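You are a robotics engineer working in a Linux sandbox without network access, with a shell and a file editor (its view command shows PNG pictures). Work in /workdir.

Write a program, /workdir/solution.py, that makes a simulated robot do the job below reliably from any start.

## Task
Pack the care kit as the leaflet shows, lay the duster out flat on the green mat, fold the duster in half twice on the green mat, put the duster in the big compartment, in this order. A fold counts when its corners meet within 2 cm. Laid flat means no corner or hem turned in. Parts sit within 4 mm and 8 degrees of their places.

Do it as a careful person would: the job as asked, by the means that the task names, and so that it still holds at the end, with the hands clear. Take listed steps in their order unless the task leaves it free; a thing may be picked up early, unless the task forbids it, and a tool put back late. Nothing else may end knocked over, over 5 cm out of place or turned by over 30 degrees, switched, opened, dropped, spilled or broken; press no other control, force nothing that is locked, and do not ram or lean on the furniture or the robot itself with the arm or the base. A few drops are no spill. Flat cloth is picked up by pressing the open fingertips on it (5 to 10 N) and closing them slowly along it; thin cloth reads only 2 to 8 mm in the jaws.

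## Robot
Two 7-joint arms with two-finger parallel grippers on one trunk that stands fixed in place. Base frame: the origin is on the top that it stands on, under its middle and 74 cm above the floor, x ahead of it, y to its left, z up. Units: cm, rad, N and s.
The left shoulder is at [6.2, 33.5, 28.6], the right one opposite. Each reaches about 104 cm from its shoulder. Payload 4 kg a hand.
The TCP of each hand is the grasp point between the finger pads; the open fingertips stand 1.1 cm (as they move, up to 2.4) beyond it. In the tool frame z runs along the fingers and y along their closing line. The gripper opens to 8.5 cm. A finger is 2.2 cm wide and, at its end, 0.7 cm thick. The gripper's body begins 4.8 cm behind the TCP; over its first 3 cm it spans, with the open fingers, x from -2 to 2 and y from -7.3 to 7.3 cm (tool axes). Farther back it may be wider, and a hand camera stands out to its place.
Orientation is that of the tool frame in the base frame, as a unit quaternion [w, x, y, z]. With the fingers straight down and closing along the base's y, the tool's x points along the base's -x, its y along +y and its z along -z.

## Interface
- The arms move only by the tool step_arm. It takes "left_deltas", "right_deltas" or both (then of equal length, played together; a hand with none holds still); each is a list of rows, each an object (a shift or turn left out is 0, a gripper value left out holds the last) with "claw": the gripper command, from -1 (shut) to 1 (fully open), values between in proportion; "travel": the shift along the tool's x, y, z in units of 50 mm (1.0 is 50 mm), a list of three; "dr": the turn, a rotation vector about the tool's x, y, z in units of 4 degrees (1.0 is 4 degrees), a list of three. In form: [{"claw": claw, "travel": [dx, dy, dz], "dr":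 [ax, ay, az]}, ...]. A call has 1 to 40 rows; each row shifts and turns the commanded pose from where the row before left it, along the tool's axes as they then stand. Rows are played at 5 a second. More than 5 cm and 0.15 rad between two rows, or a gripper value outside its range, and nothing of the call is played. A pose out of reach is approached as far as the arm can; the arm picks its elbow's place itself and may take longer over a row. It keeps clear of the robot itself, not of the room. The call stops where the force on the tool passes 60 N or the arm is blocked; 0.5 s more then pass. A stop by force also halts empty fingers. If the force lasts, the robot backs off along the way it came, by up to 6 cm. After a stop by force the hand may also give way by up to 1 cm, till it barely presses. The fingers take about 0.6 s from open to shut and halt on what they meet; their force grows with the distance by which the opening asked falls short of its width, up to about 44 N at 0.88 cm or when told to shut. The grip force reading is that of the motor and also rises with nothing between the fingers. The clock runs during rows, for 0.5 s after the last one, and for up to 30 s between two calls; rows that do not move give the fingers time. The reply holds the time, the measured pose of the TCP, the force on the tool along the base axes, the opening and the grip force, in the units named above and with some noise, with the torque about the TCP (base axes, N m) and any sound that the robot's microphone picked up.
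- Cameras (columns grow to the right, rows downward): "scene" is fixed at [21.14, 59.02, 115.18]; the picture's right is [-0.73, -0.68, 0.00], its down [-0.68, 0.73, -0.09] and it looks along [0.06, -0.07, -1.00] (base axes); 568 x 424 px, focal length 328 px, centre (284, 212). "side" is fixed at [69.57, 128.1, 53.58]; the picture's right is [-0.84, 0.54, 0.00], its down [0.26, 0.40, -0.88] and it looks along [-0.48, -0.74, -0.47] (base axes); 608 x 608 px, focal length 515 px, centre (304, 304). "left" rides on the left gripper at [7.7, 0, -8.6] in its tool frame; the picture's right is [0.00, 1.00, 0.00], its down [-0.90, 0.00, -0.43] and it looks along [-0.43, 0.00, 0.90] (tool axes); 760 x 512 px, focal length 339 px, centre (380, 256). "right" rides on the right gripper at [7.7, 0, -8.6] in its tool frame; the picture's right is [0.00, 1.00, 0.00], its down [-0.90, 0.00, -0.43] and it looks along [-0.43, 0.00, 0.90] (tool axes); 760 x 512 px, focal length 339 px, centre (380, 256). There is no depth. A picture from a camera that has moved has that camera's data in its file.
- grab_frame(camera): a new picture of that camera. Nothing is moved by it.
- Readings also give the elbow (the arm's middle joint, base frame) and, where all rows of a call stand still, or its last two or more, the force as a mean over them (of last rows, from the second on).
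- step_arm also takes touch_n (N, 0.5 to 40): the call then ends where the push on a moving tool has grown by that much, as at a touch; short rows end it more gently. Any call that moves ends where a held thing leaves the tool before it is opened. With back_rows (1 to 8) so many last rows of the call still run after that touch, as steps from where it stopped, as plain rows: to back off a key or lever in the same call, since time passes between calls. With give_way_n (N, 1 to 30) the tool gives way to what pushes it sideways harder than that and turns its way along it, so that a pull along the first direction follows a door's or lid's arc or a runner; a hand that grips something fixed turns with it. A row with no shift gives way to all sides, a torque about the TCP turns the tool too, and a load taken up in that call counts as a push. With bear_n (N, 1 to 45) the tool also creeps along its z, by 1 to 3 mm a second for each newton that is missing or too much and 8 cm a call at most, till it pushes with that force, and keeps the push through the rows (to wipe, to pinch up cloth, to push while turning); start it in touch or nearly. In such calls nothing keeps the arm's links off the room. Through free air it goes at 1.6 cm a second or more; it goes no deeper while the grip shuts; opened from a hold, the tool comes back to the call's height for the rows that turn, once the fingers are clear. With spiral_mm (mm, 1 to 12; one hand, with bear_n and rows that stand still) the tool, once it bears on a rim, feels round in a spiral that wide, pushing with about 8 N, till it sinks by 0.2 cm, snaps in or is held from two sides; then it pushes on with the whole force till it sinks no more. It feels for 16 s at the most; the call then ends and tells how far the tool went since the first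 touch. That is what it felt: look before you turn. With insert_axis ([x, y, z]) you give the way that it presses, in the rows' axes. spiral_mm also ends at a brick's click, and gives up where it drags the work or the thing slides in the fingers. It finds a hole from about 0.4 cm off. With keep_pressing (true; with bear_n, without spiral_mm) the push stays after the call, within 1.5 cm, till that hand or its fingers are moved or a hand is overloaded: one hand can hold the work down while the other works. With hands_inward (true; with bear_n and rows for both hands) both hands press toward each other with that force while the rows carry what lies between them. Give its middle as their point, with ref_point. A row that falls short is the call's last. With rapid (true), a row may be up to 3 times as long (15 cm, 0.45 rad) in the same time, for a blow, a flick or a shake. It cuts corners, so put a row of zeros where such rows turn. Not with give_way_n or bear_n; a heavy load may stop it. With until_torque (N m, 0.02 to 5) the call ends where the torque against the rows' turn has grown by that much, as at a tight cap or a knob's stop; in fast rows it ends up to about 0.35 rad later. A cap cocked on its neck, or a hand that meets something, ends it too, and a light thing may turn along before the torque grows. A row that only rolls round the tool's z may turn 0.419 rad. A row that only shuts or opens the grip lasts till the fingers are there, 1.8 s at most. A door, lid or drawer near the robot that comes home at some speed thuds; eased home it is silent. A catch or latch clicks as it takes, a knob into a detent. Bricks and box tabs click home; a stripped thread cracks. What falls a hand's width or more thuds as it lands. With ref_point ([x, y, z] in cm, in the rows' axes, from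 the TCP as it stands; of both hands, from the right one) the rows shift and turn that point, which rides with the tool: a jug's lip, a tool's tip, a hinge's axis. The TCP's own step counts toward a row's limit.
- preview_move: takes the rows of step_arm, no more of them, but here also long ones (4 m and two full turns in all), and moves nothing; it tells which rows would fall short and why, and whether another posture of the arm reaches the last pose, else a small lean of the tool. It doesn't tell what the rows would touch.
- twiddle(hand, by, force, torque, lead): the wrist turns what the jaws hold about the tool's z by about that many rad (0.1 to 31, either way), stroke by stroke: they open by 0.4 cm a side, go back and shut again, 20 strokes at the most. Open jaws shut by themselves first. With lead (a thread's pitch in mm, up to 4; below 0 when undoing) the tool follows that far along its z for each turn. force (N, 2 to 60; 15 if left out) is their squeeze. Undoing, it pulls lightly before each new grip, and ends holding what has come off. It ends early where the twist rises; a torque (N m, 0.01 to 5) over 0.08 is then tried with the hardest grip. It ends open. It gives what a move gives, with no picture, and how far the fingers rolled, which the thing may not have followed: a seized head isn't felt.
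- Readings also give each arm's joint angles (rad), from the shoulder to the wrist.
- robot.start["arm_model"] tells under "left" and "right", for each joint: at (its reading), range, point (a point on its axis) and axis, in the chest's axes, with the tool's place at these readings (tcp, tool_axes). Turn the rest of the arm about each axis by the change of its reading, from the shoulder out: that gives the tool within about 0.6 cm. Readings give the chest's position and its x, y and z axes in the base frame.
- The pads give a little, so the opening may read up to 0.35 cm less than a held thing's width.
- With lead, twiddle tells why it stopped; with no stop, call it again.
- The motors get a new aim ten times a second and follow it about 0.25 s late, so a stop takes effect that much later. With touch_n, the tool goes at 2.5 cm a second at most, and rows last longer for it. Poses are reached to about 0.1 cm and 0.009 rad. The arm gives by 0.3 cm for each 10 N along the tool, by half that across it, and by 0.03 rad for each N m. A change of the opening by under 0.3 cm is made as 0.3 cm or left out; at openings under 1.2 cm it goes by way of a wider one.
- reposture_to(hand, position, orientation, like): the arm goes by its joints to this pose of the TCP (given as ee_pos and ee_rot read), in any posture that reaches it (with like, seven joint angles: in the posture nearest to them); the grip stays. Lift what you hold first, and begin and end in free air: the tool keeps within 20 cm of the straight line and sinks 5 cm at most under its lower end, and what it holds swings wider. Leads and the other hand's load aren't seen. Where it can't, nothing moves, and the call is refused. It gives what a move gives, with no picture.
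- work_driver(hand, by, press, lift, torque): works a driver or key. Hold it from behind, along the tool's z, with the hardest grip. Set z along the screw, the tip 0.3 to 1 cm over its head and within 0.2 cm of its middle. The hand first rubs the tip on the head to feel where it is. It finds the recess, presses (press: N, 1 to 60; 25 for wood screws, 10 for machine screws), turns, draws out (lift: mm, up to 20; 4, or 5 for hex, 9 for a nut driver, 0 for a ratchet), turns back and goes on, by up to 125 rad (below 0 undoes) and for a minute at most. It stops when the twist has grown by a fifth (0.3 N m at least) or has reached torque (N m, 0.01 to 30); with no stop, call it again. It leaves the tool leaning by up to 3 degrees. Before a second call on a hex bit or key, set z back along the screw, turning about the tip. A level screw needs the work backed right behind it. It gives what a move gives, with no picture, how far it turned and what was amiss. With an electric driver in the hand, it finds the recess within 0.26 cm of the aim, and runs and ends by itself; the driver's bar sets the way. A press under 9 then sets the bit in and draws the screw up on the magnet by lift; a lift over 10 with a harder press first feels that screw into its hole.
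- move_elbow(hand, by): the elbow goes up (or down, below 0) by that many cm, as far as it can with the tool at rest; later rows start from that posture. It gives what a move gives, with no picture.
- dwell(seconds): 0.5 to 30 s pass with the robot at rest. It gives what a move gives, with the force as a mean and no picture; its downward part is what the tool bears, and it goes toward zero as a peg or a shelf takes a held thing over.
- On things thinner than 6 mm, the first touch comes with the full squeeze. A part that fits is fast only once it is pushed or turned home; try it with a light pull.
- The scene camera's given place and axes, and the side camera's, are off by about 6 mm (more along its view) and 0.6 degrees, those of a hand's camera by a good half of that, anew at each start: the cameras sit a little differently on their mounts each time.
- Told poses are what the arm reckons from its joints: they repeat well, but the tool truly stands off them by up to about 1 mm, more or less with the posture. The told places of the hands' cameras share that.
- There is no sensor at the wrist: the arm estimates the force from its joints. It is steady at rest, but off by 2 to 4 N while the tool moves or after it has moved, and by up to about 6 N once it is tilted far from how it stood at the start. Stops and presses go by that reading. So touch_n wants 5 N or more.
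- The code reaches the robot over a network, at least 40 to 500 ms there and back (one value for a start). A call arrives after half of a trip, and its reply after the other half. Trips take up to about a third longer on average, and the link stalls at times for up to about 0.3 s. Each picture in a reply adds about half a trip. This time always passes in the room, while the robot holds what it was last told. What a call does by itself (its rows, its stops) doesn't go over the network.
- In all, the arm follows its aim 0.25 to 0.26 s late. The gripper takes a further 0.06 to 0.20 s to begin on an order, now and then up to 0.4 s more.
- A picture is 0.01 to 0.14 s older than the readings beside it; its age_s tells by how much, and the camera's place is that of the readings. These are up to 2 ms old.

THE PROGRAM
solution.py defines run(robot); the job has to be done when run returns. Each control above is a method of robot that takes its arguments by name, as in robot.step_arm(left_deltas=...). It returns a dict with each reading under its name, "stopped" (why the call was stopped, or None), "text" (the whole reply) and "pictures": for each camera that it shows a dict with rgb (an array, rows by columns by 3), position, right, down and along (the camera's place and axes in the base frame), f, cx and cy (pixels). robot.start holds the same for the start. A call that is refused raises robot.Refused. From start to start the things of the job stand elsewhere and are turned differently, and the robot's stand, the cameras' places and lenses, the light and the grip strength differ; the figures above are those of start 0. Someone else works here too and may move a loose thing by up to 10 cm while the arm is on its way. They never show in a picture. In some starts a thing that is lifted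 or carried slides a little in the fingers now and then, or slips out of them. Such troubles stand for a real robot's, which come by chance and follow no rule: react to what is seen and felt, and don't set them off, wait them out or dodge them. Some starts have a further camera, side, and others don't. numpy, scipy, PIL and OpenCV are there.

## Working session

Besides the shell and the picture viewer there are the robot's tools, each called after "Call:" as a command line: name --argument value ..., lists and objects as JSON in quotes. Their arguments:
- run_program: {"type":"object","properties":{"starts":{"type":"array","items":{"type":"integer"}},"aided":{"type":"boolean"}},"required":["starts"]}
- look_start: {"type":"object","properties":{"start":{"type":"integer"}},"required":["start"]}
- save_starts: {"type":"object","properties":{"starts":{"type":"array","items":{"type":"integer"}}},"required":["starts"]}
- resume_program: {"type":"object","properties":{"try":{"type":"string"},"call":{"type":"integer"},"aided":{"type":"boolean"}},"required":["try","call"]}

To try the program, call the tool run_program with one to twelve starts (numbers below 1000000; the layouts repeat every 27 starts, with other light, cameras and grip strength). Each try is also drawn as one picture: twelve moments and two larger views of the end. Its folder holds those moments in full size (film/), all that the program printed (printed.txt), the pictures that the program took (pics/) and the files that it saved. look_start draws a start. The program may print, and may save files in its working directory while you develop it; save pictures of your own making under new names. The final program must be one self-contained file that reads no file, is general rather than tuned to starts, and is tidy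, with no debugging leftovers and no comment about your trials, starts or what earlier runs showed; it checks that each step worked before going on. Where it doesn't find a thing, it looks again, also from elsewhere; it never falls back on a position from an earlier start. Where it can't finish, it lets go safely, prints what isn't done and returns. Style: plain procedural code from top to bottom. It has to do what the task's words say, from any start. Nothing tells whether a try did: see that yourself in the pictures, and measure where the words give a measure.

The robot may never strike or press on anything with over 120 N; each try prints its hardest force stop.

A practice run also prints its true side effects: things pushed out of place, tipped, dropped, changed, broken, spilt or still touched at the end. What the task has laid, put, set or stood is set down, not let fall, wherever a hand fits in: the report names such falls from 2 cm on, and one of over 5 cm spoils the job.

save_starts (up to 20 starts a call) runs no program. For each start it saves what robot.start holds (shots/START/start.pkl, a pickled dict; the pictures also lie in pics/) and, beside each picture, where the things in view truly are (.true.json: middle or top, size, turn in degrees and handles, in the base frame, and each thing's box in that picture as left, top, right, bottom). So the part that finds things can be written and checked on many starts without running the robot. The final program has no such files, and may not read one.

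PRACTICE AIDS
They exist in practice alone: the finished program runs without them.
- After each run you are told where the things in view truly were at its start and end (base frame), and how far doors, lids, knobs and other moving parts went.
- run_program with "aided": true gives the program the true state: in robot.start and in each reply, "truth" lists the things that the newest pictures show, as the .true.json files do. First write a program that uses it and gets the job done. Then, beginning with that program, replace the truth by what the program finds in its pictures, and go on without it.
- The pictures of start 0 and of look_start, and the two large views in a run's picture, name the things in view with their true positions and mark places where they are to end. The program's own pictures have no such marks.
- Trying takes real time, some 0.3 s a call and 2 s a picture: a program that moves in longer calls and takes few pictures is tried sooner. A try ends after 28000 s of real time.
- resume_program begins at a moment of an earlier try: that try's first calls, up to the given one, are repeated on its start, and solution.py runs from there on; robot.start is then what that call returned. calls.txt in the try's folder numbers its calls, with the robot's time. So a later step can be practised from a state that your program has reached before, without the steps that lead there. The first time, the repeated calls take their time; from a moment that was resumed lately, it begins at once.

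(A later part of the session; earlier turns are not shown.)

```bash
cd /workdir; cat src/head.py src/motion.py src/main.py
```

```text
import collections
import contextlib
import functools
import itertools

import cv2
import numpy as np
from scipy import ndimage, optimize
from scipy.spatial import distance
from scipy.spatial.transform import Rotation

HANDS = ("left", "right")
S = {}


class Unfinished(Exception):
    """A step that could not be done."""

# ---------------------------------------------------------------- poses and moves
# A pose is [x, y, z, yaw, lean_x, lean_y]: the fingers point down, tipped toward the lean by its length in rad.
# At yaw 0 the hand camera looks toward +x and the fingers close along y.

UPPER_ARM, FOREARM, WRIST, TIP = 42.1, 31.4, 31.0, 2.35
HAND_SPOTS = np.array([[0, 0, -WRIST], [0, 0, -23], [0, 0, -16], [0, 0, -9], [0, 4, -6], [0, -4, -6], [7.7, 0, -8.6], [0, 0, 0]])
OFF_COLUMN = np.array([17, 15, 13.5, 10.5, 9.3, 9.3, 10.5, 7.5])
RADII = np.array([6.5, 6, 5.5, 4.8, 3, 3, 4, 2] + [6.5] * 6)


def rot(v):
    return Rotation.from_rotvec(np.asarray(v, float)).as_matrix()


def rotvec(R):
    return Rotation.from_matrix(R).as_rotvec()


def unit(v):
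    v = np.asarray(v, float)
    return v / (np.linalg.norm(v) + 1e-12)


def heading(angle):
    return np.array([np.cos(angle), np.sin(angle)])


def bearing(v):
    return np.arctan2(v[1], v[0])


def wrap(angle, period=2 * np.pi):
    return (angle + period / 2) % period - period / 2


def pose(xy, z, yaw, lean=(0, 0)):
    return np.array([xy[0], xy[1], z, yaw, lean[0], lean[1]], float)


def raised(p, dz):
    return p + [0, 0, dz, 0, 0, 0]


def shifted(p, xy):
    return p + [xy[0], xy[1], 0, 0, 0, 0]


def axes(p):
    return rot([p[5], -p[4], 0]) @ rot([0, 0, p[3]]) @ np.diag([-1.0, 1.0, -1.0])


def place_of(numbers):
    """The place for a shift and a rotation vector, six numbers in all."""
    place = np.eye(4)
    place[:3, :3], place[:3, 3] = rot(numbers[3:]), numbers[:3]
    return place


def flat_place(xy, z, yaw):
    return place_of([xy[0], xy[1], z, 0, 0, yaw])


def carried(place, points):
    return np.asarray(points, float) @ place[:3, :3].T + place[:3, 3]


def fingertips(gap):
    """How far the fingertips stand beyond the TCP at this opening."""
    return np.sqrt(5.7 ** 2 - (gap / 2 - 0.6) ** 2) - 3.3


def tips_of(p):
    return p[:3] + TIP * axes(p)[:, 2]


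def tool_place(p):
    place = np.eye(4)
    place[:3, :3], place[:3, 3] = axes(p), p[:3]
    return place


def pose_of(xyz, R, yaw_near):
    lean = unit(R[:2, 2]) * np.arctan2(np.linalg.norm(R[:2, 2]), -R[2, 2])
    yaw = bearing(-(rot([-lean[1], lean[0], 0]) @ R)[:, 0])
    return pose(xyz, xyz[2], yaw_near + wrap(yaw - yaw_near), lean)


def measured(hand):
    """The pose that the arm reports, with the yaw unwound to match its last joint."""
    reply = S["reply"]
    xyz = np.array(reply[hand + "_ee_pos"])
    R = Rotation.from_quat(np.roll(reply[hand + "_ee_rot"], -1)).as_matrix()
    joint = reply[hand + "_joint angles"][6] * (-1 if hand == "left" else 1)
    return pose_of(xyz, R, bearing(xyz - WRIST * R[:, 2] - S["shoulder"][hand]) - np.pi + joint)


def opening(hand):
    return S["reply"][hand + "_opening"]


def force(hand):
    return np.array(S["reply"][hand + "_contact_force"])


def rows_along(poses, gaps=None):
    """step_arm rows that lead through the poses, one row for each after the first."""
    rows = []
    for i in range(1, len(poses)):
        R = axes(poses[i - 1])
        row = {"travel": (R.T @ (poses[i][:3] - poses[i - 1][:3]) / 5).tolist(),
               "dr": (rotvec(R.T @ axes(poses[i])) / np.radians(4)).tolist()}
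        if gaps is not None:
            row["claw"] = float(np.clip(gaps[i - 1] / 4.25 - 1, -1, 1))
        rows.append(row)
    return rows


def move(paths, step=4.0, gap=None, **options):
    """Plays straight legs through each hand's waypoints, the hands in step. Tells whether no stop came."""
    paths = {h: np.vstack([S["aim"][h], p]) for h, p in paths.items()}
    dense = {h: [p[0]] for h, p in paths.items()}
    for leg in range(1, len(next(iter(paths.values())))):
        count = max(1, int(np.ceil(row_count(np.array([p[leg] - p[leg - 1] for p in paths.values()]), step).max() - 1e-6)))
        while max(np.linalg.norm(rotvec(axes(a).T @ axes(b))) for p in paths.values()
                  for a, b in itertools.pairwise(np.linspace(p[leg - 1], p[leg], count + 1))) > 0.148:
            count += 1
        for h, p in paths.items():
            dense[h] += list(np.linspace(p[leg - 1], p[leg], count + 1)[1:])
    total = len(next(iter(dense.values()))) - 1
    gaps = None if gap is None else np.interp(np.linspace(0, 1, total), np.linspace(0, 1, np.size(gap)), np.ravel(gap))
    rows = {h: rows_along(d, gaps) for h, d in dense.items()}
    for first in range(0, total, 40):
        S["reply"] = S["robot"].step_arm(**{h + "_deltas": r[first:first + 40] for h, r in rows.items()}, **options)
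        short = False
        for h in paths:
            S["aim"][h] = dense[h][min(first + 40, total)]
            off = measured(h) - S["aim"][h]
            short |= np.linalg.norm(off[:3]) > 1.2 or np.abs(off[3:]).max() > 0.08
        log("move", {h: (S["aim"][h], measured(h) - S["aim"][h], force(h), opening(h), S["reply"][h + "_joint angles"], S["reply"][h + "_elbow"]) for h in paths}, S["reply"]["stopped"])  # DEV
        trace({h: (dense[h][first:first + 41], S["reply"][h + "_joint angles"]) for h in paths})  # DEV
        if S["reply"]["stopped"] or short:
            log("SHORT", {h: (S["aim"][h], measured(h), S["reply"][h + "_joint angles"]) for h in paths}, S["reply"]["stopped"], remarks())  # DEV
            for h in paths:
                S["aim"][h] = measured(h)
            return False
    return True


def grip(hands, gap):
    for _ in range(2):
        S["reply"] = S["robot"].step_arm(**{h + "_deltas": [{"claw": float(np.clip(gap / 4.25 - 1, -1, 1))}] for h in hands})
        if not S["reply"]["stopped"]:
            return
        log("GRIP STOP", S["reply"]["stopped"], remarks())  # DEV
        S["aim"].update({h: measured(h) for h in hands})


def other(hand):
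    return HANDS[hand == "left"]


def placed(poses, spots):
    """Where the spots of the tool lie at each of the poses."""
    zero = np.zeros(len(poses))
    R = (Rotation.from_rotvec(np.c_[poses[:, 5], -poses[:, 4], zero]) * Rotation.from_rotvec(np.c_[zero, zero, poses[:, 3]])).as_matrix()
    return poses[:, None, :3] + (np.asarray(spots) * [-1, 1, -1]) @ R.transpose(0, 2, 1)


def skeleton(hand, poses):
    """Points along the arm at each pose, with the elbow up: the wrist comes first and the elbow last."""
    spots, top = placed(poses, HAND_SPOTS), S["shoulder"][hand]
    wrist = spots[:, 0]
    reach = np.linalg.norm(wrist - top, axis=1, keepdims=True)
    out = (wrist - top) / reach
    up = ([0, 0, 1] - out * out[:, 2:]) / np.sqrt(1.0001 - out[:, 2:] ** 2)
    along = np.clip((UPPER_ARM ** 2 - FOREARM ** 2 + reach ** 2) / (2 * reach), 0, UPPER_ARM)
    elbow = top + along * out + np.sqrt(UPPER_ARM ** 2 - along ** 2) * up
    links = [end + (elbow - end) * share for end, share in ((top, 0.25), (top, 0.5), (top, 0.75), (wrist, 0.33), (wrist, 0.67), (top, 1))]
    return np.concatenate([spots, np.stack(links, 1)], 1)


def strain(hand, poses, beside):
    """For each pose, by how many cm it misses being easy: in reach, off the joints' ends, the left column and the other arm."""
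    arm, top = skeleton(hand, poses), S["shoulder"][hand]
    wrist = arm[:, 0] - top
    reach = np.linalg.norm(wrist, axis=1)
    forward = np.sum((arm[:, -1] - top)[:, :2] * heading(bearing(wrist.T)).T, axis=1)
    turn = np.abs(poses[:, 3] - bearing(wrist.T) + np.pi)
    spots = arm[:, :len(HAND_SPOTS)]
    bend = np.sum((arm[:, -1] - spots[:, 0]) * (spots[:, -1] - spots[:, 0]), axis=1) / FOREARM
    column = (OFF_COLUMN - np.linalg.norm(spots[..., :2] - S["shoulder"]["left"][:2], axis=2)) * (spots[..., 2] < 42)
    apart = distance.cdist(arm.reshape(-1, 3), skeleton(other(hand), beside[None])[0]).reshape(len(poses), len(RADII), -1)
    overlap = (RADII + RADII[:, None] - apart).max((1, 2))
    return np.maximum(0, [27 - reach, reach - 71.5, 6 - forward, 30 * (turn - 2.75), bend - 11, column.max(1), overlap]).sum(0)


def eased(hand, p, beside):
    """The pose, leaned about the fingertips as little as is needed to make it easy."""
    if strain(hand, p[None], beside)[0] == 0:
        return p
    best = p
    for size in (1.1, 0.25, 0.06):
        poses = np.tile(best, (121, 1))
        poses[:, 4:] += np.mgrid[-1:1:11j, -1:1:11j].reshape(2, -1).T * size
        poses[:, :3] += tips_of(p) - placed(poses, [(0, 0, TIP)])[:, 0]
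        best = poses[np.argmin(strain(hand, poses, beside) + 4 * np.sum((poses[:, 4:] - p[4:]) ** 2, axis=1))]
    return best


def both_eased(poses):
    """The poses of one hand or of both, eased with the other hand where it will be."""
    now = dict(S["aim"], **poses)
    for hand in sorted(poses, reverse=True) * len(poses):
        now[hand] = eased(hand, poses[hand], now[other(hand)])
    return {hand: now[hand] for hand in poses}


def glide(paths, step=4.0, **options):
    """Like move, but the hands lean on the way wherever they have to."""
    out = {h: [S["aim"][h]] for h in paths}
    full = {h: [S["aim"][h]] + list(p) for h, p in paths.items()}
    for leg in range(1, len(next(iter(full.values())))):
        spans = np.array([p[leg] - p[leg - 1] for p in full.values()])
        shares = np.linspace(0, 1, 1 + int(np.ceil(row_count(spans, 2.5).max() / 2 + 1e-6)))[1:]
        marks = [both_eased({h: p[leg - 1] + t * (p[leg] - p[leg - 1]) for h, p in full.items()}) for t in shares]
        marks = {h: np.array([out[h][-1]] + [m[h] for m in marks]) for h in paths}
        cost = np.r_[0, np.cumsum(np.max([row_count(np.diff(m, axis=0), step) for m in marks.values()], axis=0) + 1e-9)]
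        at = np.linspace(0, cost[-1], int(np.ceil(cost[-1])) + 1)[1:]
        for h, m in marks.items():
            out[h] += list(np.column_stack([np.interp(at, cost, m[:, k]) for k in range(6)]))
    return move({h: p[1:] for h, p in out.items()}, step=4.9, **options)


def row_count(spans, step):
    return np.maximum(np.linalg.norm(spans[:, :3], axis=1) / step, np.linalg.norm(spans[:, 3:], axis=1) / 0.135)


def joint_signs(hand):
    return np.array([1, 1, -1, 1, -1, 1, -1]) * np.where(np.arange(7) % 2, 1, 1 if hand == "right" else -1)


def chain(angles):
    """The turn made by joints that roll and bend in turn."""
    return functools.reduce(np.matmul, [rot((0, q, 0) if k % 2 else (0, 0, q)) for k, q in enumerate(angles)])


def raise_elbows():
    """Brings an elbow that has swung aside back over its arm. The hand has to be in free air."""
    for hand in HANDS:
        now, joints = measured(hand), S["reply"][hand + "_joint angles"]
        wrist, elbow = skeleton(hand, now[None])[0, [0, -1]] - S["shoulder"][hand]
        if np.linalg.norm(elbow + S["shoulder"][hand] - S["reply"][hand + "_elbow"]) > 7 and now[2] > 9:
            out, signs = unit(wrist[:2]), joint_signs(hand)
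            like = [bearing(out), np.arctan2(elbow[:2] @ out, elbow[2]), 0, np.arccos(unit(elbow) @ unit(wrist - elbow))]
            roll, bend, spin = Rotation.from_matrix(chain(like).T @ chain(signs * joints)).as_euler("ZYZ")
            if abs(roll) > np.pi / 2:
                roll, bend, spin = wrap(roll + np.pi), -bend, wrap(spin + np.pi)
            before = joints, S["reply"]["clock"], signs * (like + [roll, bend, spin])  # DEV
            with contextlib.suppress(S["robot"].Refused):
                S["reply"] = S["robot"].reposture_to(hand=hand, position=S["reply"][hand + "_ee_pos"], orientation=S["reply"][hand + "_ee_rot"],
                                                     like=(signs * (like + [roll, bend, spin])).tolist())
            S["aim"][hand] = measured(hand)
            log("elbow", hand, before, S["reply"][hand + "_joint angles"], elbow + S["shoulder"][hand] - S["reply"][hand + "_elbow"], remarks())  # DEV


def begin(robot):
    S.update(robot=robot, reply=robot.start, mount={}, white={}, shoulder={})
    for hand in HANDS:
        joints = np.add(robot.start["arm_model"][hand]["point"], robot.start["chest position"])
        S["shoulder"][hand] = np.r_[joints[0, :2], joints[1, 2]]
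    S["aim"] = {hand: measured(hand) for hand in HANDS}

# ---------------------------------------------------------------- the job

def give_up():
    """Sets down what the hands hold, over the mat where that is known, and lifts them clear."""
    for hand in HANDS:
        if 0.12 < opening(hand) < 5 and S["reply"][hand + "_gripper_force"] > 5:
            now = S["aim"][hand]
            spot = work_spot() if hand == "left" and "mat" in S else now[:2]
            fly(pose(spot, max(now[2], CLEAR_Z + 2.5), now[3]), hand)
            move({hand: [raised(S["aim"][hand], TIP + 0.5 - S["aim"][hand][2])]}, step=0.5, touch_n=6)
        grip([hand], min(8.5, opening(hand) + 2))
        glide({hand: [raised(S["aim"][hand], max(0, 20 - S["aim"][hand][2]))]})


def run(robot):
    robot = Counted(robot)  # DEV
    begin(robot)
    S.update(parts={}, packed=[], missed=[])
    S["limit"] = LIMIT  # DEV
    undone = ["packing the kit", "laying out, folding and putting away the duster", "the last check of the kit"]
    try:
        park("right")
        note_parts(find_case())
        find_mat()
        for step in (pack_kit, duster_job, pack_kit):
            step()
            log("STEP DONE", step.__name__)  # DEV
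            undone.pop(0)
        print("Done: the kit is packed, and the duster lies folded twice in the big compartment.")
    except (Unfinished, robot.Refused) as trouble:
        print(f"Stopped, as {trouble}. Not done: {'; '.join(undone)}.")
        with contextlib.suppress(robot.Refused):
            give_up()
```

```bash
cd /workdir; sed -n 305,318p src/cloth.py; cat src/see.py; cat src/pack.py
```

```text
            cost = (0.5 * hard + abs(easy_yaw(p[3] + turn) - p[3] - turn) + 3 * max(tip["angle"], 1.4) - tip["at"] @ trailing
                    + (max(0, np.linalg.norm(line) - 27) + 5 * inward) * trailing[0] + np.random.uniform(0, 0.3 + 2 * misses))
            if cost < best[0] and abs(turn) < 2.3 and np.linalg.norm(line) > 12 and strain(hand, p[None], beside)[0] < 1:
                best = cost, p
                S["chosen"] = {hand: tip}; S["spot"] = p  # DEV
    return best[1]


def look_beside(hand):
    """The free hand lets go and looks, while the other one holds on. Returns the outline, or None."""
    let_go([hand])
    if not fly(pose((33, S["mat"][1] + 10), 35, -np.pi / 2) if hand == "left" else pose((38, S["mat"][1] - 23), 35, -np.pi), hand, gap=8.5):
        return None
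    raise_elbows()
# ---------------------------------------------------------------- pictures
# A colour is a range of hue in degrees, one of saturation and one of brightness, with the bare table as white.
COLOURS = {"blue": (200, 245, 0.38, 1, 0.08, 9), "purple": (252, 310, 0.28, 1, 0.1, 9), "red": (-20, 12, 0.5, 1, 0.15, 9),
           "green": (98, 130, 0.33, 1, 0.2, 9), "lemon": (41, 98, 0.4, 1, 0.1, 9), "black": (170, 460, 0, 0.45, 0, 0.33),
           "bore": (0, 360, 0, 0.4, 0, 0.6), "steel": (170, 460, 0, 0.33, 0, 0.72), "mat": (115, 170, 0.25, 1, 0.08, 0.75),
           "table": (0, 360, 0, 0.25, 0.45, 9), "brown": (12, 52, 0.33, 1, 0.12, 9), "orange": (18, 48, 0.67, 1, 0.4, 9),
           "tan": (12, 52, 0.27, 1, 0.6, 9), "bright": (12, 52, 0.27, 1, 0.75, 9)}


def picture(hand="left"):
    shot = S["robot"].grab_frame(camera=hand)["pictures"][hand]
    keep(shot, hand)  # DEV
    S["last view"] = prepared(shot, hand, tool_place(measured(hand)), opening(hand))  # DEV
    return prepared(shot, hand, tool_place(measured(hand)), opening(hand))


def prepared(shot, camera, tool, gap):
    """A view: the picture with the bare table as white and the fingers blanked out, and its camera's place and axes."""
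    rgb = shot["rgb"].astype(np.float32)
    if camera not in S["white"]:
        px = rgb[::4, ::4].reshape(-1, 3) + 1
        pale = px[(px[:, 2] > 0.6 * px[:, 0]) & (px[:, 1] < 1.1 * px[:, 0]) & (px[:, 2] < 1.05 * px[:, 0])]
        S["white"][camera] = np.median(pale[pale.sum(1) > 0.7 * np.percentile(pale.sum(1), 95)], axis=0)
    img = rgb / S["white"][camera]
    told = np.array(shot["position"], float), np.column_stack([shot["right"], shot["down"], shot["along"]])
    view = dict(img=img, hsv=cv2.cvtColor(cv2.GaussianBlur(img, (0, 0), 0.7), cv2.COLOR_RGB2HSV), masks={}, told=told,
                f=shot["f"], centre=np.array([shot["cx"], shot["cy"]]) - 0.5)
    view = mounted(view, S["mount"].get(camera, np.zeros(6)))
    half, tip = gap / 2, fingertips(gap)
    finger = [(1.2, half, tip - 0.1), (1.2, half + 0.9, tip - 0.1), (1.2, half + 1.9, tip - 1.6), (1.2, half + 1.9, tip - 4), (1.2, half, tip - 4.3)]
    knuckle = [(1.5, half + 0.2, tip - 4.1), (1.5, half + 3.3, tip - 4.7), (1.5, half / 2 + 5.5, -5.6), (1.5, half / 2 + 0.3, -6)]
    for spots, side in itertools.product((finger, knuckle), (-1, 1)):
        uv = project(view, carried(tool, [(x * face, y * side, z) for x, y, z in spots for face in (-1, 1)]))
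        cv2.fillConvexPoly(img, cv2.convexHull(np.int32(uv)), (np.nan,) * 3)
    return view


def mounted(view, error):
    """The view with its camera shifted and turned on its mount by the six numbers of error."""
    at, R = view["told"]
    return dict(view, at=at + R @ error[:3], R=R @ rot(error[3:]))


def mask_of(view, colour):
    if colour not in view["masks"]:
        low, high, pale, rich, dark, bright = COLOURS[colour]
        hue, saturation, value = np.moveaxis(view["hsv"], -1, 0)
        inside = ((hue - low) % 360 <= high - low) & (saturation >= pale) & (saturation <= rich) & (value >= dark) & (value < bright)
        view["masks"][colour] = inside + 0 * view["img"][..., 0]
    return view["masks"][colour]


def project(view, points):
    d = (np.asarray(points, float) - view["at"]) @ view["R"]
    return view["centre"] + view["f"] * d[..., :2] / np.maximum(d[..., 2:], 1e-3)


def on_plane(view, uv, z):
    d = (np.asarray(uv, float) - view["centre"]) / view["f"]
    ray = np.concatenate([d, np.ones_like(d[..., :1])], -1) @ view["R"].T
    return view["at"] + ray * ((z - view["at"][2]) / ray[..., 2:])


def sample(img, uv):
    """Bilinear values at the pixel places; nan outside of the picture."""
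    uv = np.asarray(uv, np.float32)
    flat = uv.reshape(-1, uv.shape[-2], 2)
    out = cv2.remap(img, flat[..., 0], flat[..., 1], cv2.INTER_LINEAR, borderValue=(np.nan,) * 3)
    return out.reshape(uv.shape[:-1] + img.shape[2:])


def from_above(view, img, corner, size, z, cell):
    """An image of the view as a map of the plane at height z: rows run along x, columns along y."""
    x, y = np.meshgrid(*[corner[k] + cell * np.arange(int(size[k] / cell)) for k in (0, 1)], indexing="ij")
    return sample(img, project(view, np.dstack([x, y, np.full_like(x, z)])))


def edges_near(view, uv, normal, reach, colour=None):
    """The best edge within reach along each outward normal: where the colour ends or, with none, where a pocket's rim is."""
    steps = np.arange(-reach - 2, reach + 2.1, 0.5)
    line = uv[:, None] + steps[:, None] * normal[:, None]
    img = sample(view["img"], line)
    rise = img[:, 6:-2] - img[:, 2:-6]
    if colour is None:
        strength = rise[..., 0] - 2 * np.maximum(0, img[:, 8:, 2] - 0.75 * img[:, 8:, 0])
    elif colour == "bore":
        strength = rise[..., 2] * (img[:, :-8, 2] < 0.6)
    else:
        mask = sample(mask_of(view, colour), line)
        strength = np.linalg.norm(rise, axis=2) * mask[:, :-8] * (1 - mask[:, 8:])
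    strength = np.nan_to_num(strength)
    k = 1 + np.argmax(strength[:, 1:-1], axis=1)
    before, peak, after = [strength[np.arange(len(uv)), k + d] for d in (-1, 0, 1)]
    shift = steps[k + 4] + 0.25 * np.clip((after - before) / np.maximum(2 * peak - before - after, 1e-6), -1, 1)
    return uv + shift[:, None] * normal, peak > 0.08


def edge_fit(outlines, pixels, start, spread, reaches):
    """Varies the numbers, about as far as their spread allows, until a model's outlines lie on the pictures' edges.

    outlines(numbers) lists (view, model points, their outward normals in the picture, colour), and
    pixels(numbers, view, points) projects such points. Returns the numbers and the share of the outlines that was matched.
    """
    numbers = start = np.array(start, float)
    for reach in reaches:
        found, total = [], 0
        for view, points, normal, colour in outlines(numbers):
            uv = pixels(numbers, view, points)
            edge, good = edges_near(view, uv, normal, reach, colour)
            found.append((view, points[good], normal[good], edge[good]))
            total += np.sum(np.isfinite(sample(view["img"], uv)[:, 0]))

        def misfit(scaled):
            return np.concatenate([np.sum((pixels(start + scaled * spread, v, p) - e) * n, axis=1) for v, p, n, e in found] + [scaled])

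        fit = optimize.least_squares(misfit, (numbers - start) / spread, loss="soft_l1", f_scale=0.5, max_nfev=8)
        numbers = start + fit.x * spread
    return numbers, np.sum(np.abs(fit.fun[:-len(start)]) < 1.2) / max(total, 20)
# ---------------------------------------------------------------- packing
CLEAR_Z, MAT_Z, MAT_HALF = 10.5, 0.2, 17.9


def fly(goal, hand="left", **options):
    """Takes the hand to the pose over everything on the table."""
    now = S["aim"][hand]
    return glide({hand: [raised(now, max(0, CLEAR_Z + 2.5 - now[2])), goal]}, step=4.9, **options)


def view_from(xy, z, yaw):
    fly(pose(xy, z, yaw))
    return picture()


def find_case():
    """Finds the case and, from its pockets seen from three sides, the error of the left camera's mount."""
    for shift, yaw in (((10, 31), 0), ((28, 38), -np.pi / 2), ((5, 52), -np.pi / 2), ((30, 15), -np.pi)):
        views = [view_from(S["shoulder"]["left"][:2] + shift, 28, yaw)]
        case = search_case(views[0])
        if case is not None:
            middle = case[:2, 3]
            views += [view_from(middle + (-8, 15), 25, -np.pi / 2), view_from(middle + (6, 10), 21, -np.pi)]
            case, error, share = fit_case(views, case, calibrate=True)
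            log("CASE", case[:2, 3], bearing(case[:, 0]) * 57.3, error[:3], error[3:] * 57.3, share, S["match"])  # DEV
            if share > 0.5:
                S["mount"]["left"], S["case"] = error, case
                return [mounted(view, error) for view in views]
    raise Unfinished("the case was not found")


def case_in(views):
    """Corrects the case's place by the views. Tells whether it is still about where it was."""
    case, _, share = fit_case(views, S["case"])
    log("case", share, (case - S["case"])[:2, 3])  # DEV
    if share > 0.2:
        S["case"] = case
    return share > 0.2


def note_parts(views, fallen=None):
    """Notes where the unpacked parts are. The slide comes last, as the dark ends of the others look like its bore."""
    for name in sorted(PARTS, key=lambda name: name == "steel slide"):
        place = None if name in S["packed"] else search_part(name, views, name == fallen)
        if place is not None:
            S["parts"][name] = place
            log("found", name, S["share"], off_truth(name, place))  # DEV


def look_for(name, spots):
    """Looks at these spots, then all around the case, each time from three sides, until the part is seen. By the leaflet it stays high."""
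    S["parts"].pop(name, None)
    for spot in spots + [S["case"][:2, 3] + shift for shift in ((-5, 18), (0, 0), (14, 16), (-22, 14), (2, -22), (-20, 0))] * 2:
        height = 30 if spot[0] < S["case"][0, 3] - 15 else 23
        note_parts([view_from(spot - 7 * heading(yaw), height, yaw) for yaw in (-0.8, -2.3, -3.7)], name)
        if name in S["parts"]:
            return
    raise Unfinished(f"the {name} was not found")


def obstacles(but):
    """Points on the case's walls and on the other parts."""
    walls = np.vstack([border((0, 0), CASE_SIZE - 0.4, RIM_Z, 160), np.linspace((DIVIDER_X, -10, RIM_Z), (DIVIDER_X, 10, RIM_Z), 30)])
    points = [carried(S["case"], walls)]
    for name, place in S["parts"].items():
        if name != but:
            points += [carried(place, border(middle, size, z)) for _, middle, size, *heights in PARTS[name]["solids"] for z in heights]
    return np.vstack(points)


def room_for(p, gap, points):
    """The least distance between the points and the gripper that comes down to this pose."""
    x, y, z = np.abs(carried(np.linalg.inv(tool_place(p)), points) - [0, 0, 50]).T
    height = z - 50 + fingertips(gap)
    across = x - np.interp(height, [3, 4, 9, 10], [1.1, 2, 2, 4.3])
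    along = y - np.interp(height, [0, 3, 5.5, 8], [gap / 2 + 0.8, gap / 2 + 1.5, gap / 2 + 3.6, gap / 8 + 6.2])
    return np.max([across, along, -height], axis=0).min()


def tips_at(point, yaw, lean, gap):
    """The pose with the middle of the fingertips at the point, leaned so that both tips are equally high."""
    p = pose(point, point[2], yaw, lean * heading(yaw))
    p[:3] -= fingertips(gap) * axes(p)[:, 2]
    return p


def yaw_on(place, hold):
    """The hand's yaw for the hold on a part at this place."""
    return bearing(place[:2, :2] @ heading(hold[1] + np.pi / 2)) - np.pi / 2


def plan_grasp(name, place, goal, holds, ways):
    """The best of the holds on the part, the pose for taking it and the hand's yaw at the goal."""
    points, best = obstacles(name), (np.inf,)
    for rank, hold in enumerate(holds):
        own, width = yaw_on(place, hold), hold[2]
        tips = carried(place, hold[0])
        tips[2] = max(tips[2] - 0.6 * (not upright(place)), ground_at(tips) + 0.3)
        for lean, yaw in itertools.product((0, 0.08, -0.08, 0.16, -0.16, 0.3, -0.3), own + np.arange(-3, 2) * np.pi if ways else np.arange(-5.5, 1.2, 0.1)):
            if 8 * abs(lean) > best[0]:
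                break
            turns = yaw_on(goal, hold) - own + np.arange(-4, 5) * 2 * np.pi / ways if ways else np.array([-np.pi / 2 - yaw])
            grasp = tips_at(tips, yaw, lean, width)
            ends = [tips_at(carried(goal, hold[0]), yaw + turn, lean, width) for turn in turns]
            hard = strain("left", np.array(ends + [grasp, raised(grasp, 9)]), S["aim"]["right"])
            k = np.argmin(hard[:-2] + 0.1 * np.abs(turns))
            toward_leaflet = max(0, S["case"][0, 3] - tips[0] - 14) / 10 * (1 + np.cos(yaw - 0.6))
            cost = (hard[k] + hard[-2] + 0.3 * hard[-1] + 8 * abs(lean) + 0.1 * abs(turns[k]) + toward_leaflet + 0.5 * rank
                    + 5 * max(0, 1.0 - room_for(grasp, width + 1.2, points)))
            if cost < best[0]:
                best = cost, hold, grasp, ends[k][3]
    log("grasp", name, best, room_for(best[2], best[1][2] + 1.2, points))  # DEV
    return best[1:]


def seize(name, hold):
    """Shuts the fingers on the part. Returns its place in the tool's frame, or None if they hold nothing of its width."""
    grip(["left"], hold[2] - 0.8)
    log("gripped", name, opening("left"), S["reply"]["left_gripper_force"], force("left"))  # DEV
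    inside = np.linalg.inv(tool_place(measured("left"))) @ S["parts"][name]
    inside[1, 3] -= carried(inside, hold[0])[1]
    return inside if abs(opening("left") - hold[2] + 0.05) < 0.4 else None


def take(name, goal, holds, ways):
    """Grips the part after a close look. Returns the hold, its place in the tool's frame and the yaw for the goal, or None."""
    hold, grasp, _ = plan_grasp(name, S["parts"][name], goal, holds, ways)
    fly(raised(grasp, CLEAR_Z + 2.3 - grasp[2]), gap=8.5)
    view = picture()
    place = fit_part(name, S["parts"][name], [view], [0.5, 0.5, 0, 0, 0, 0.1 * bool(ways)])[0]
    log("close look", name, likeness(name, place, [view]), off_truth(name, place))  # DEV
    if likeness(name, place, [view]) < 0.3:
        S["missed"].append(middle_of(name, S["parts"][name]))
        return None
    S["parts"][name], S["missed"] = place, []
    hold, grasp, yaw = plan_grasp(name, place, goal, holds, ways)
    if not (move({"left": [raised(grasp, CLEAR_Z + 2.3 - grasp[2])]}, gap=hold[2] + 1.2) and move({"left": [grasp]}, touch_n=9)):
        return None
    inside = seize(name, hold)
    return None if inside is None else (hold, inside, yaw)


def pose_for(place, inside, yaw):
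    """The hand's pose, at about this yaw, that has the held part at the place."""
    tool = place @ np.linalg.inv(inside)
    return pose_of(tool[:3, 3], tool[:3, :3], yaw)


def carry(name, inside, goal):
    """Carries the held part, no higher than needed, to over the goal pose. Tells whether it got there."""
    now, points = S["aim"]["left"], obstacles(name)
    near = distance.cdist(points[:, :2], np.linspace(now[:2], goal[:2], 30)).min(1)
    height = max(RIM_Z, np.max(points[:, 2] - np.interp(near, [5, 9, 10, 11], [0, 4, 4, 10]))) + 1.0
    return glide({"left": [raised(p, max(0, height - lowest(name, tool_place(p) @ inside))) for p in (now, goal)]}, step=3)


def holding(hold):
    return "left the tool" not in (S["reply"]["stopped"] or "") and abs(opening("left") - hold[2]) < 0.5


def set_on_mat(name, inside, goal):
    """Lowers the held part at the goal pose until it touches the mat."""
    goal = raised(goal, MAT_Z - lowest(name, tool_place(goal) @ inside))
    if carry(name, inside, goal):
        move({"left": [raised(goal, 1.2)]}, touch_n=9)
        move({"left": [raised(goal, -0.3)]}, step=0.3, touch_n=6)


def release():
    """Opens the fingers a little, draws them off along themselves and lifts the hand."""
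    grip(["left"], min(8.5, opening("left") + 0.9))
    back = S["aim"]["left"].copy()
    back[:3] -= 4 * axes(back)[:, 2]
    move({"left": [back, raised(back, max(0, CLEAR_Z + 2.5 - back[2]))]})
    grip(["left"], 8.5)


def in_hand(name, inside, view):
    """The held part's place in the tool's frame as the view shows it, also when it has slid; None if it is not seen there."""
    tool, turn = tool_place(measured("left")), 0.03 * bool(PARTS[name]["ways"])
    S["inside"] = inside  # DEV
    held, match = fit_part(name, tool @ inside, [view], [0.1, 0.1, 0, 0, 0, turn])
    slid, better = fit_part(name, tool @ inside, [view], [0.3, 0.3, 0.3, 0.1, 0.1, turn], 18)
    log("hover", name, match, better, off_truth(name, tool @ inside), off_truth(name, held), off_truth(name, slid))  # DEV
    return None if max(match, better) < 0.25 else np.linalg.inv(tool) @ (slid if better > match + 0.2 else held)


def way_in(name, hold, inside, yaw):
    """The hand's poses from over the pocket down into it. The winder goes in with its knob first."""
    part, pocket = PARTS[name], pocket_place(name)
    own = bearing((axes(pose((0, 0), 0, yaw)) @ inside[:3, :3])[:, 0])
    seat = flat_place(pocket[:2, 3], FLOOR_Z, own + (wrap(bearing(pocket[:, 0]) - own, 2 * np.pi / part["ways"]) if part["ways"] else 0))
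    way = [pose_for(seat @ place_of([shift, 0, z, 0, tilt, 0]), inside, yaw) for shift, z, tilt in part.get("entry", [(0, 1.7, 0)]) + [(0, -0.05, 0)]]
    return [raised(p, max(0, hold[3] - carried(tool_place(p), [(x, 0, fingertips(hold[2])) for x in (-1.1, 1.1)])[:, 2].min())) for p in way]


def insert(name, hold, inside, yaw):
    """Takes the held part to its pocket and lowers it in. Tells whether it sank; if it will not, it is set on the mat."""
    for _ in range(3):
        hover = raised(way_in(name, hold, inside, yaw)[-1], 2.3)
        if np.linalg.norm((hover - S["aim"]["left"])[:2]) > 1:
            carry(name, inside, hover)
        if holding(hold):
            move({"left": [hover]}, touch_n=9)
        if not holding(hold):
            return False
        view = picture()
        seen = in_hand(name, inside, view)
        if seen is None:
            break
        inside = seen
        if not case_in([view]):
            find_case()
            continue
        way = way_in(name, hold, inside, yaw)
        free = max(1, len(way) - 2)
        move({"left": way[:free]}, step=0.5)
        move({"left": way[free:]}, step=0.3, touch_n=7)
        log("down", name, measured("left")[:3] - way[-1][:3], force("left"))  # DEV
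        if way[-1][2] + 0.4 < measured("left")[2] < way[0][2] and holding(hold):
            S["reply"] = S["robot"].step_arm(left_deltas=[{}] * 3, bear_n=8, spiral_mm=4, insert_axis=(-axes(S["aim"]["left"])[2]).tolist())
            S["aim"]["left"] = measured("left")
            log("spiral", name, measured("left")[:3] - way[-1][:3], force("left"))  # DEV
        if measured("left")[2] < way[-1][2] + 0.4 or not holding(hold):
            return holding(hold)
    set_on_mat(name, inside, pose(work_spot(), 0, yaw, hover[4:]))
    return False


def work_spot():
    return S["mat"] + (8, 5)


def stand_up(name):
    """One step with a part that has fallen over: it is laid on the free mat or, once there, turned a quarter toward upright."""
    part, place = PARTS[name], S["parts"][name]
    point, angle, width, least = min(part["holds"][::-1], key=lambda hold: round(abs(place[2, :2] @ heading(hold[1] + np.pi / 2))))
    angle += np.pi * (place[:2, 2] @ heading(yaw_on(place, (point, angle))) < 0)
    hold = (point[0], point[1], 0.4 * part["height"]), angle, width, least
    tips, yaw, quarters = carried(place, hold[0]), wrap(yaw_on(place, hold)), 1 + (place[2, 2] < -0.7)

    def on_mat(quarters):
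        tipped = flat_place(work_spot(), 2, -np.pi / 2) @ place_of([0, 0, 0, 0, quarters * np.pi / 2, 0])
        return tipped @ flat_place((0, 0), 0, -angle) @ flat_place(np.negative(point), -hold[0][2], 0)

    if np.linalg.norm(tips[:2] - work_spot()) > 6 or abs(yaw + np.pi / 2) > 0.6:
        held = take(name, on_mat(quarters), [hold], 1)
        if held:
            set_on_mat(name, held[1], pose_for(on_mat(quarters), *held[1:]))
        return
    grasp = tips_at(np.r_[tips[:2], max(tips[2], MAT_Z + 1.1)], yaw, -1.05, width)
    fly(raised(grasp, CLEAR_Z), gap=width + 1.6)
    raise_elbows()
    inside = seize(name, hold) if move({"left": [grasp]}, touch_n=9) else None
    if inside is not None:
        set_on_mat(name, inside, pose_for(on_mat(quarters - 1), inside, yaw))


def sits(name):
    """Looks at the part's pocket from two sides and tells whether the part sits in it, rather than on its rim."""
    part, spot = PARTS[name], pocket_place(name)[:2, 3]
    views = [view_from(spot, CLEAR_Z + 2.5, S["aim"]["left"][3]), view_from(spot + (12, 4), CLEAR_Z + 2.5, -np.pi / 2)]
    case_in(views)
    pocket, turn = pocket_place(name), 0.03 * bool(part["ways"])
    place, share = fit_part(name, pocket, views, [0.1, 0.1, 0.2, 0.05, 0.05, turn])
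    for tilt in 0.25 * heading(np.arange(4) * np.pi / 2).T if part["ways"] else ():
        tilted, better = fit_part(name, pocket @ place_of([0, 0, 0.55, *tilt, 0]), views, [0.2, 0.2, 0.3, 0.1, 0.1, turn])
        if better > share + 0.08:
            place, share = tilted, better
    off = np.linalg.norm(middle_of(name, place) - middle_of(name, pocket))
    log("sits", name, share, likeness(name, place, views), off, np.degrees(np.arccos(min(1, place[2, 2]))), off_truth(name, pocket))  # DEV
    return likeness(name, place, views) > 0.4 and off < 0.35 and place[2, 2] > np.cos(np.radians(7))


def pack(name):
    part, spots = PARTS[name], []
    for attempt in range(9):
        if attempt or name not in S["parts"]:
            look_for(name, spots)
        place = S["parts"][name]
        if np.linalg.norm((place - pocket_place(name))[:3, 3]) < 0.6 and sits(name):
            return
        raise_elbows()
        held = take(name, pocket_place(name), part["holds"], part["ways"]) if upright(place) else stand_up(name)
        sank = held and insert(name, *held)
        spots = [S["aim"]["left"][:2]]
        release()
        if sank and sits(name):
            return
    raise Unfinished(f"the {name} is not in its pocket")


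def pack_kit():
    """Packs what is not in its pocket, in the leaflet's order, until a look over the tray shows every part in place."""
    for _ in range(3):
        for name in PARTS:
            if name not in S["packed"]:
                pack(name)
                S["parts"][name] = pocket_place(name)
                S["packed"].append(name)
        tray = carried(S["case"], (-9.5, 0, 0))[:2]
        views = [view_from(tray + shift, 24, yaw) for shift, yaw in (((0, 9), -np.pi / 2), ((12, 0), -np.pi))]
        case_in(views)
        log("tray", [(likeness(name, pocket_place(name), views), [likeness(name, pocket_place(name), [v]) for v in views]) for name in PARTS])  # DEV
        S["packed"] = [name for name in PARTS if max(likeness(name, pocket_place(name), [view]) for view in views) > 0.15]
        if len(S["packed"]) == len(PARTS):
            return
    raise Unfinished("not every part stays in its pocket")
```

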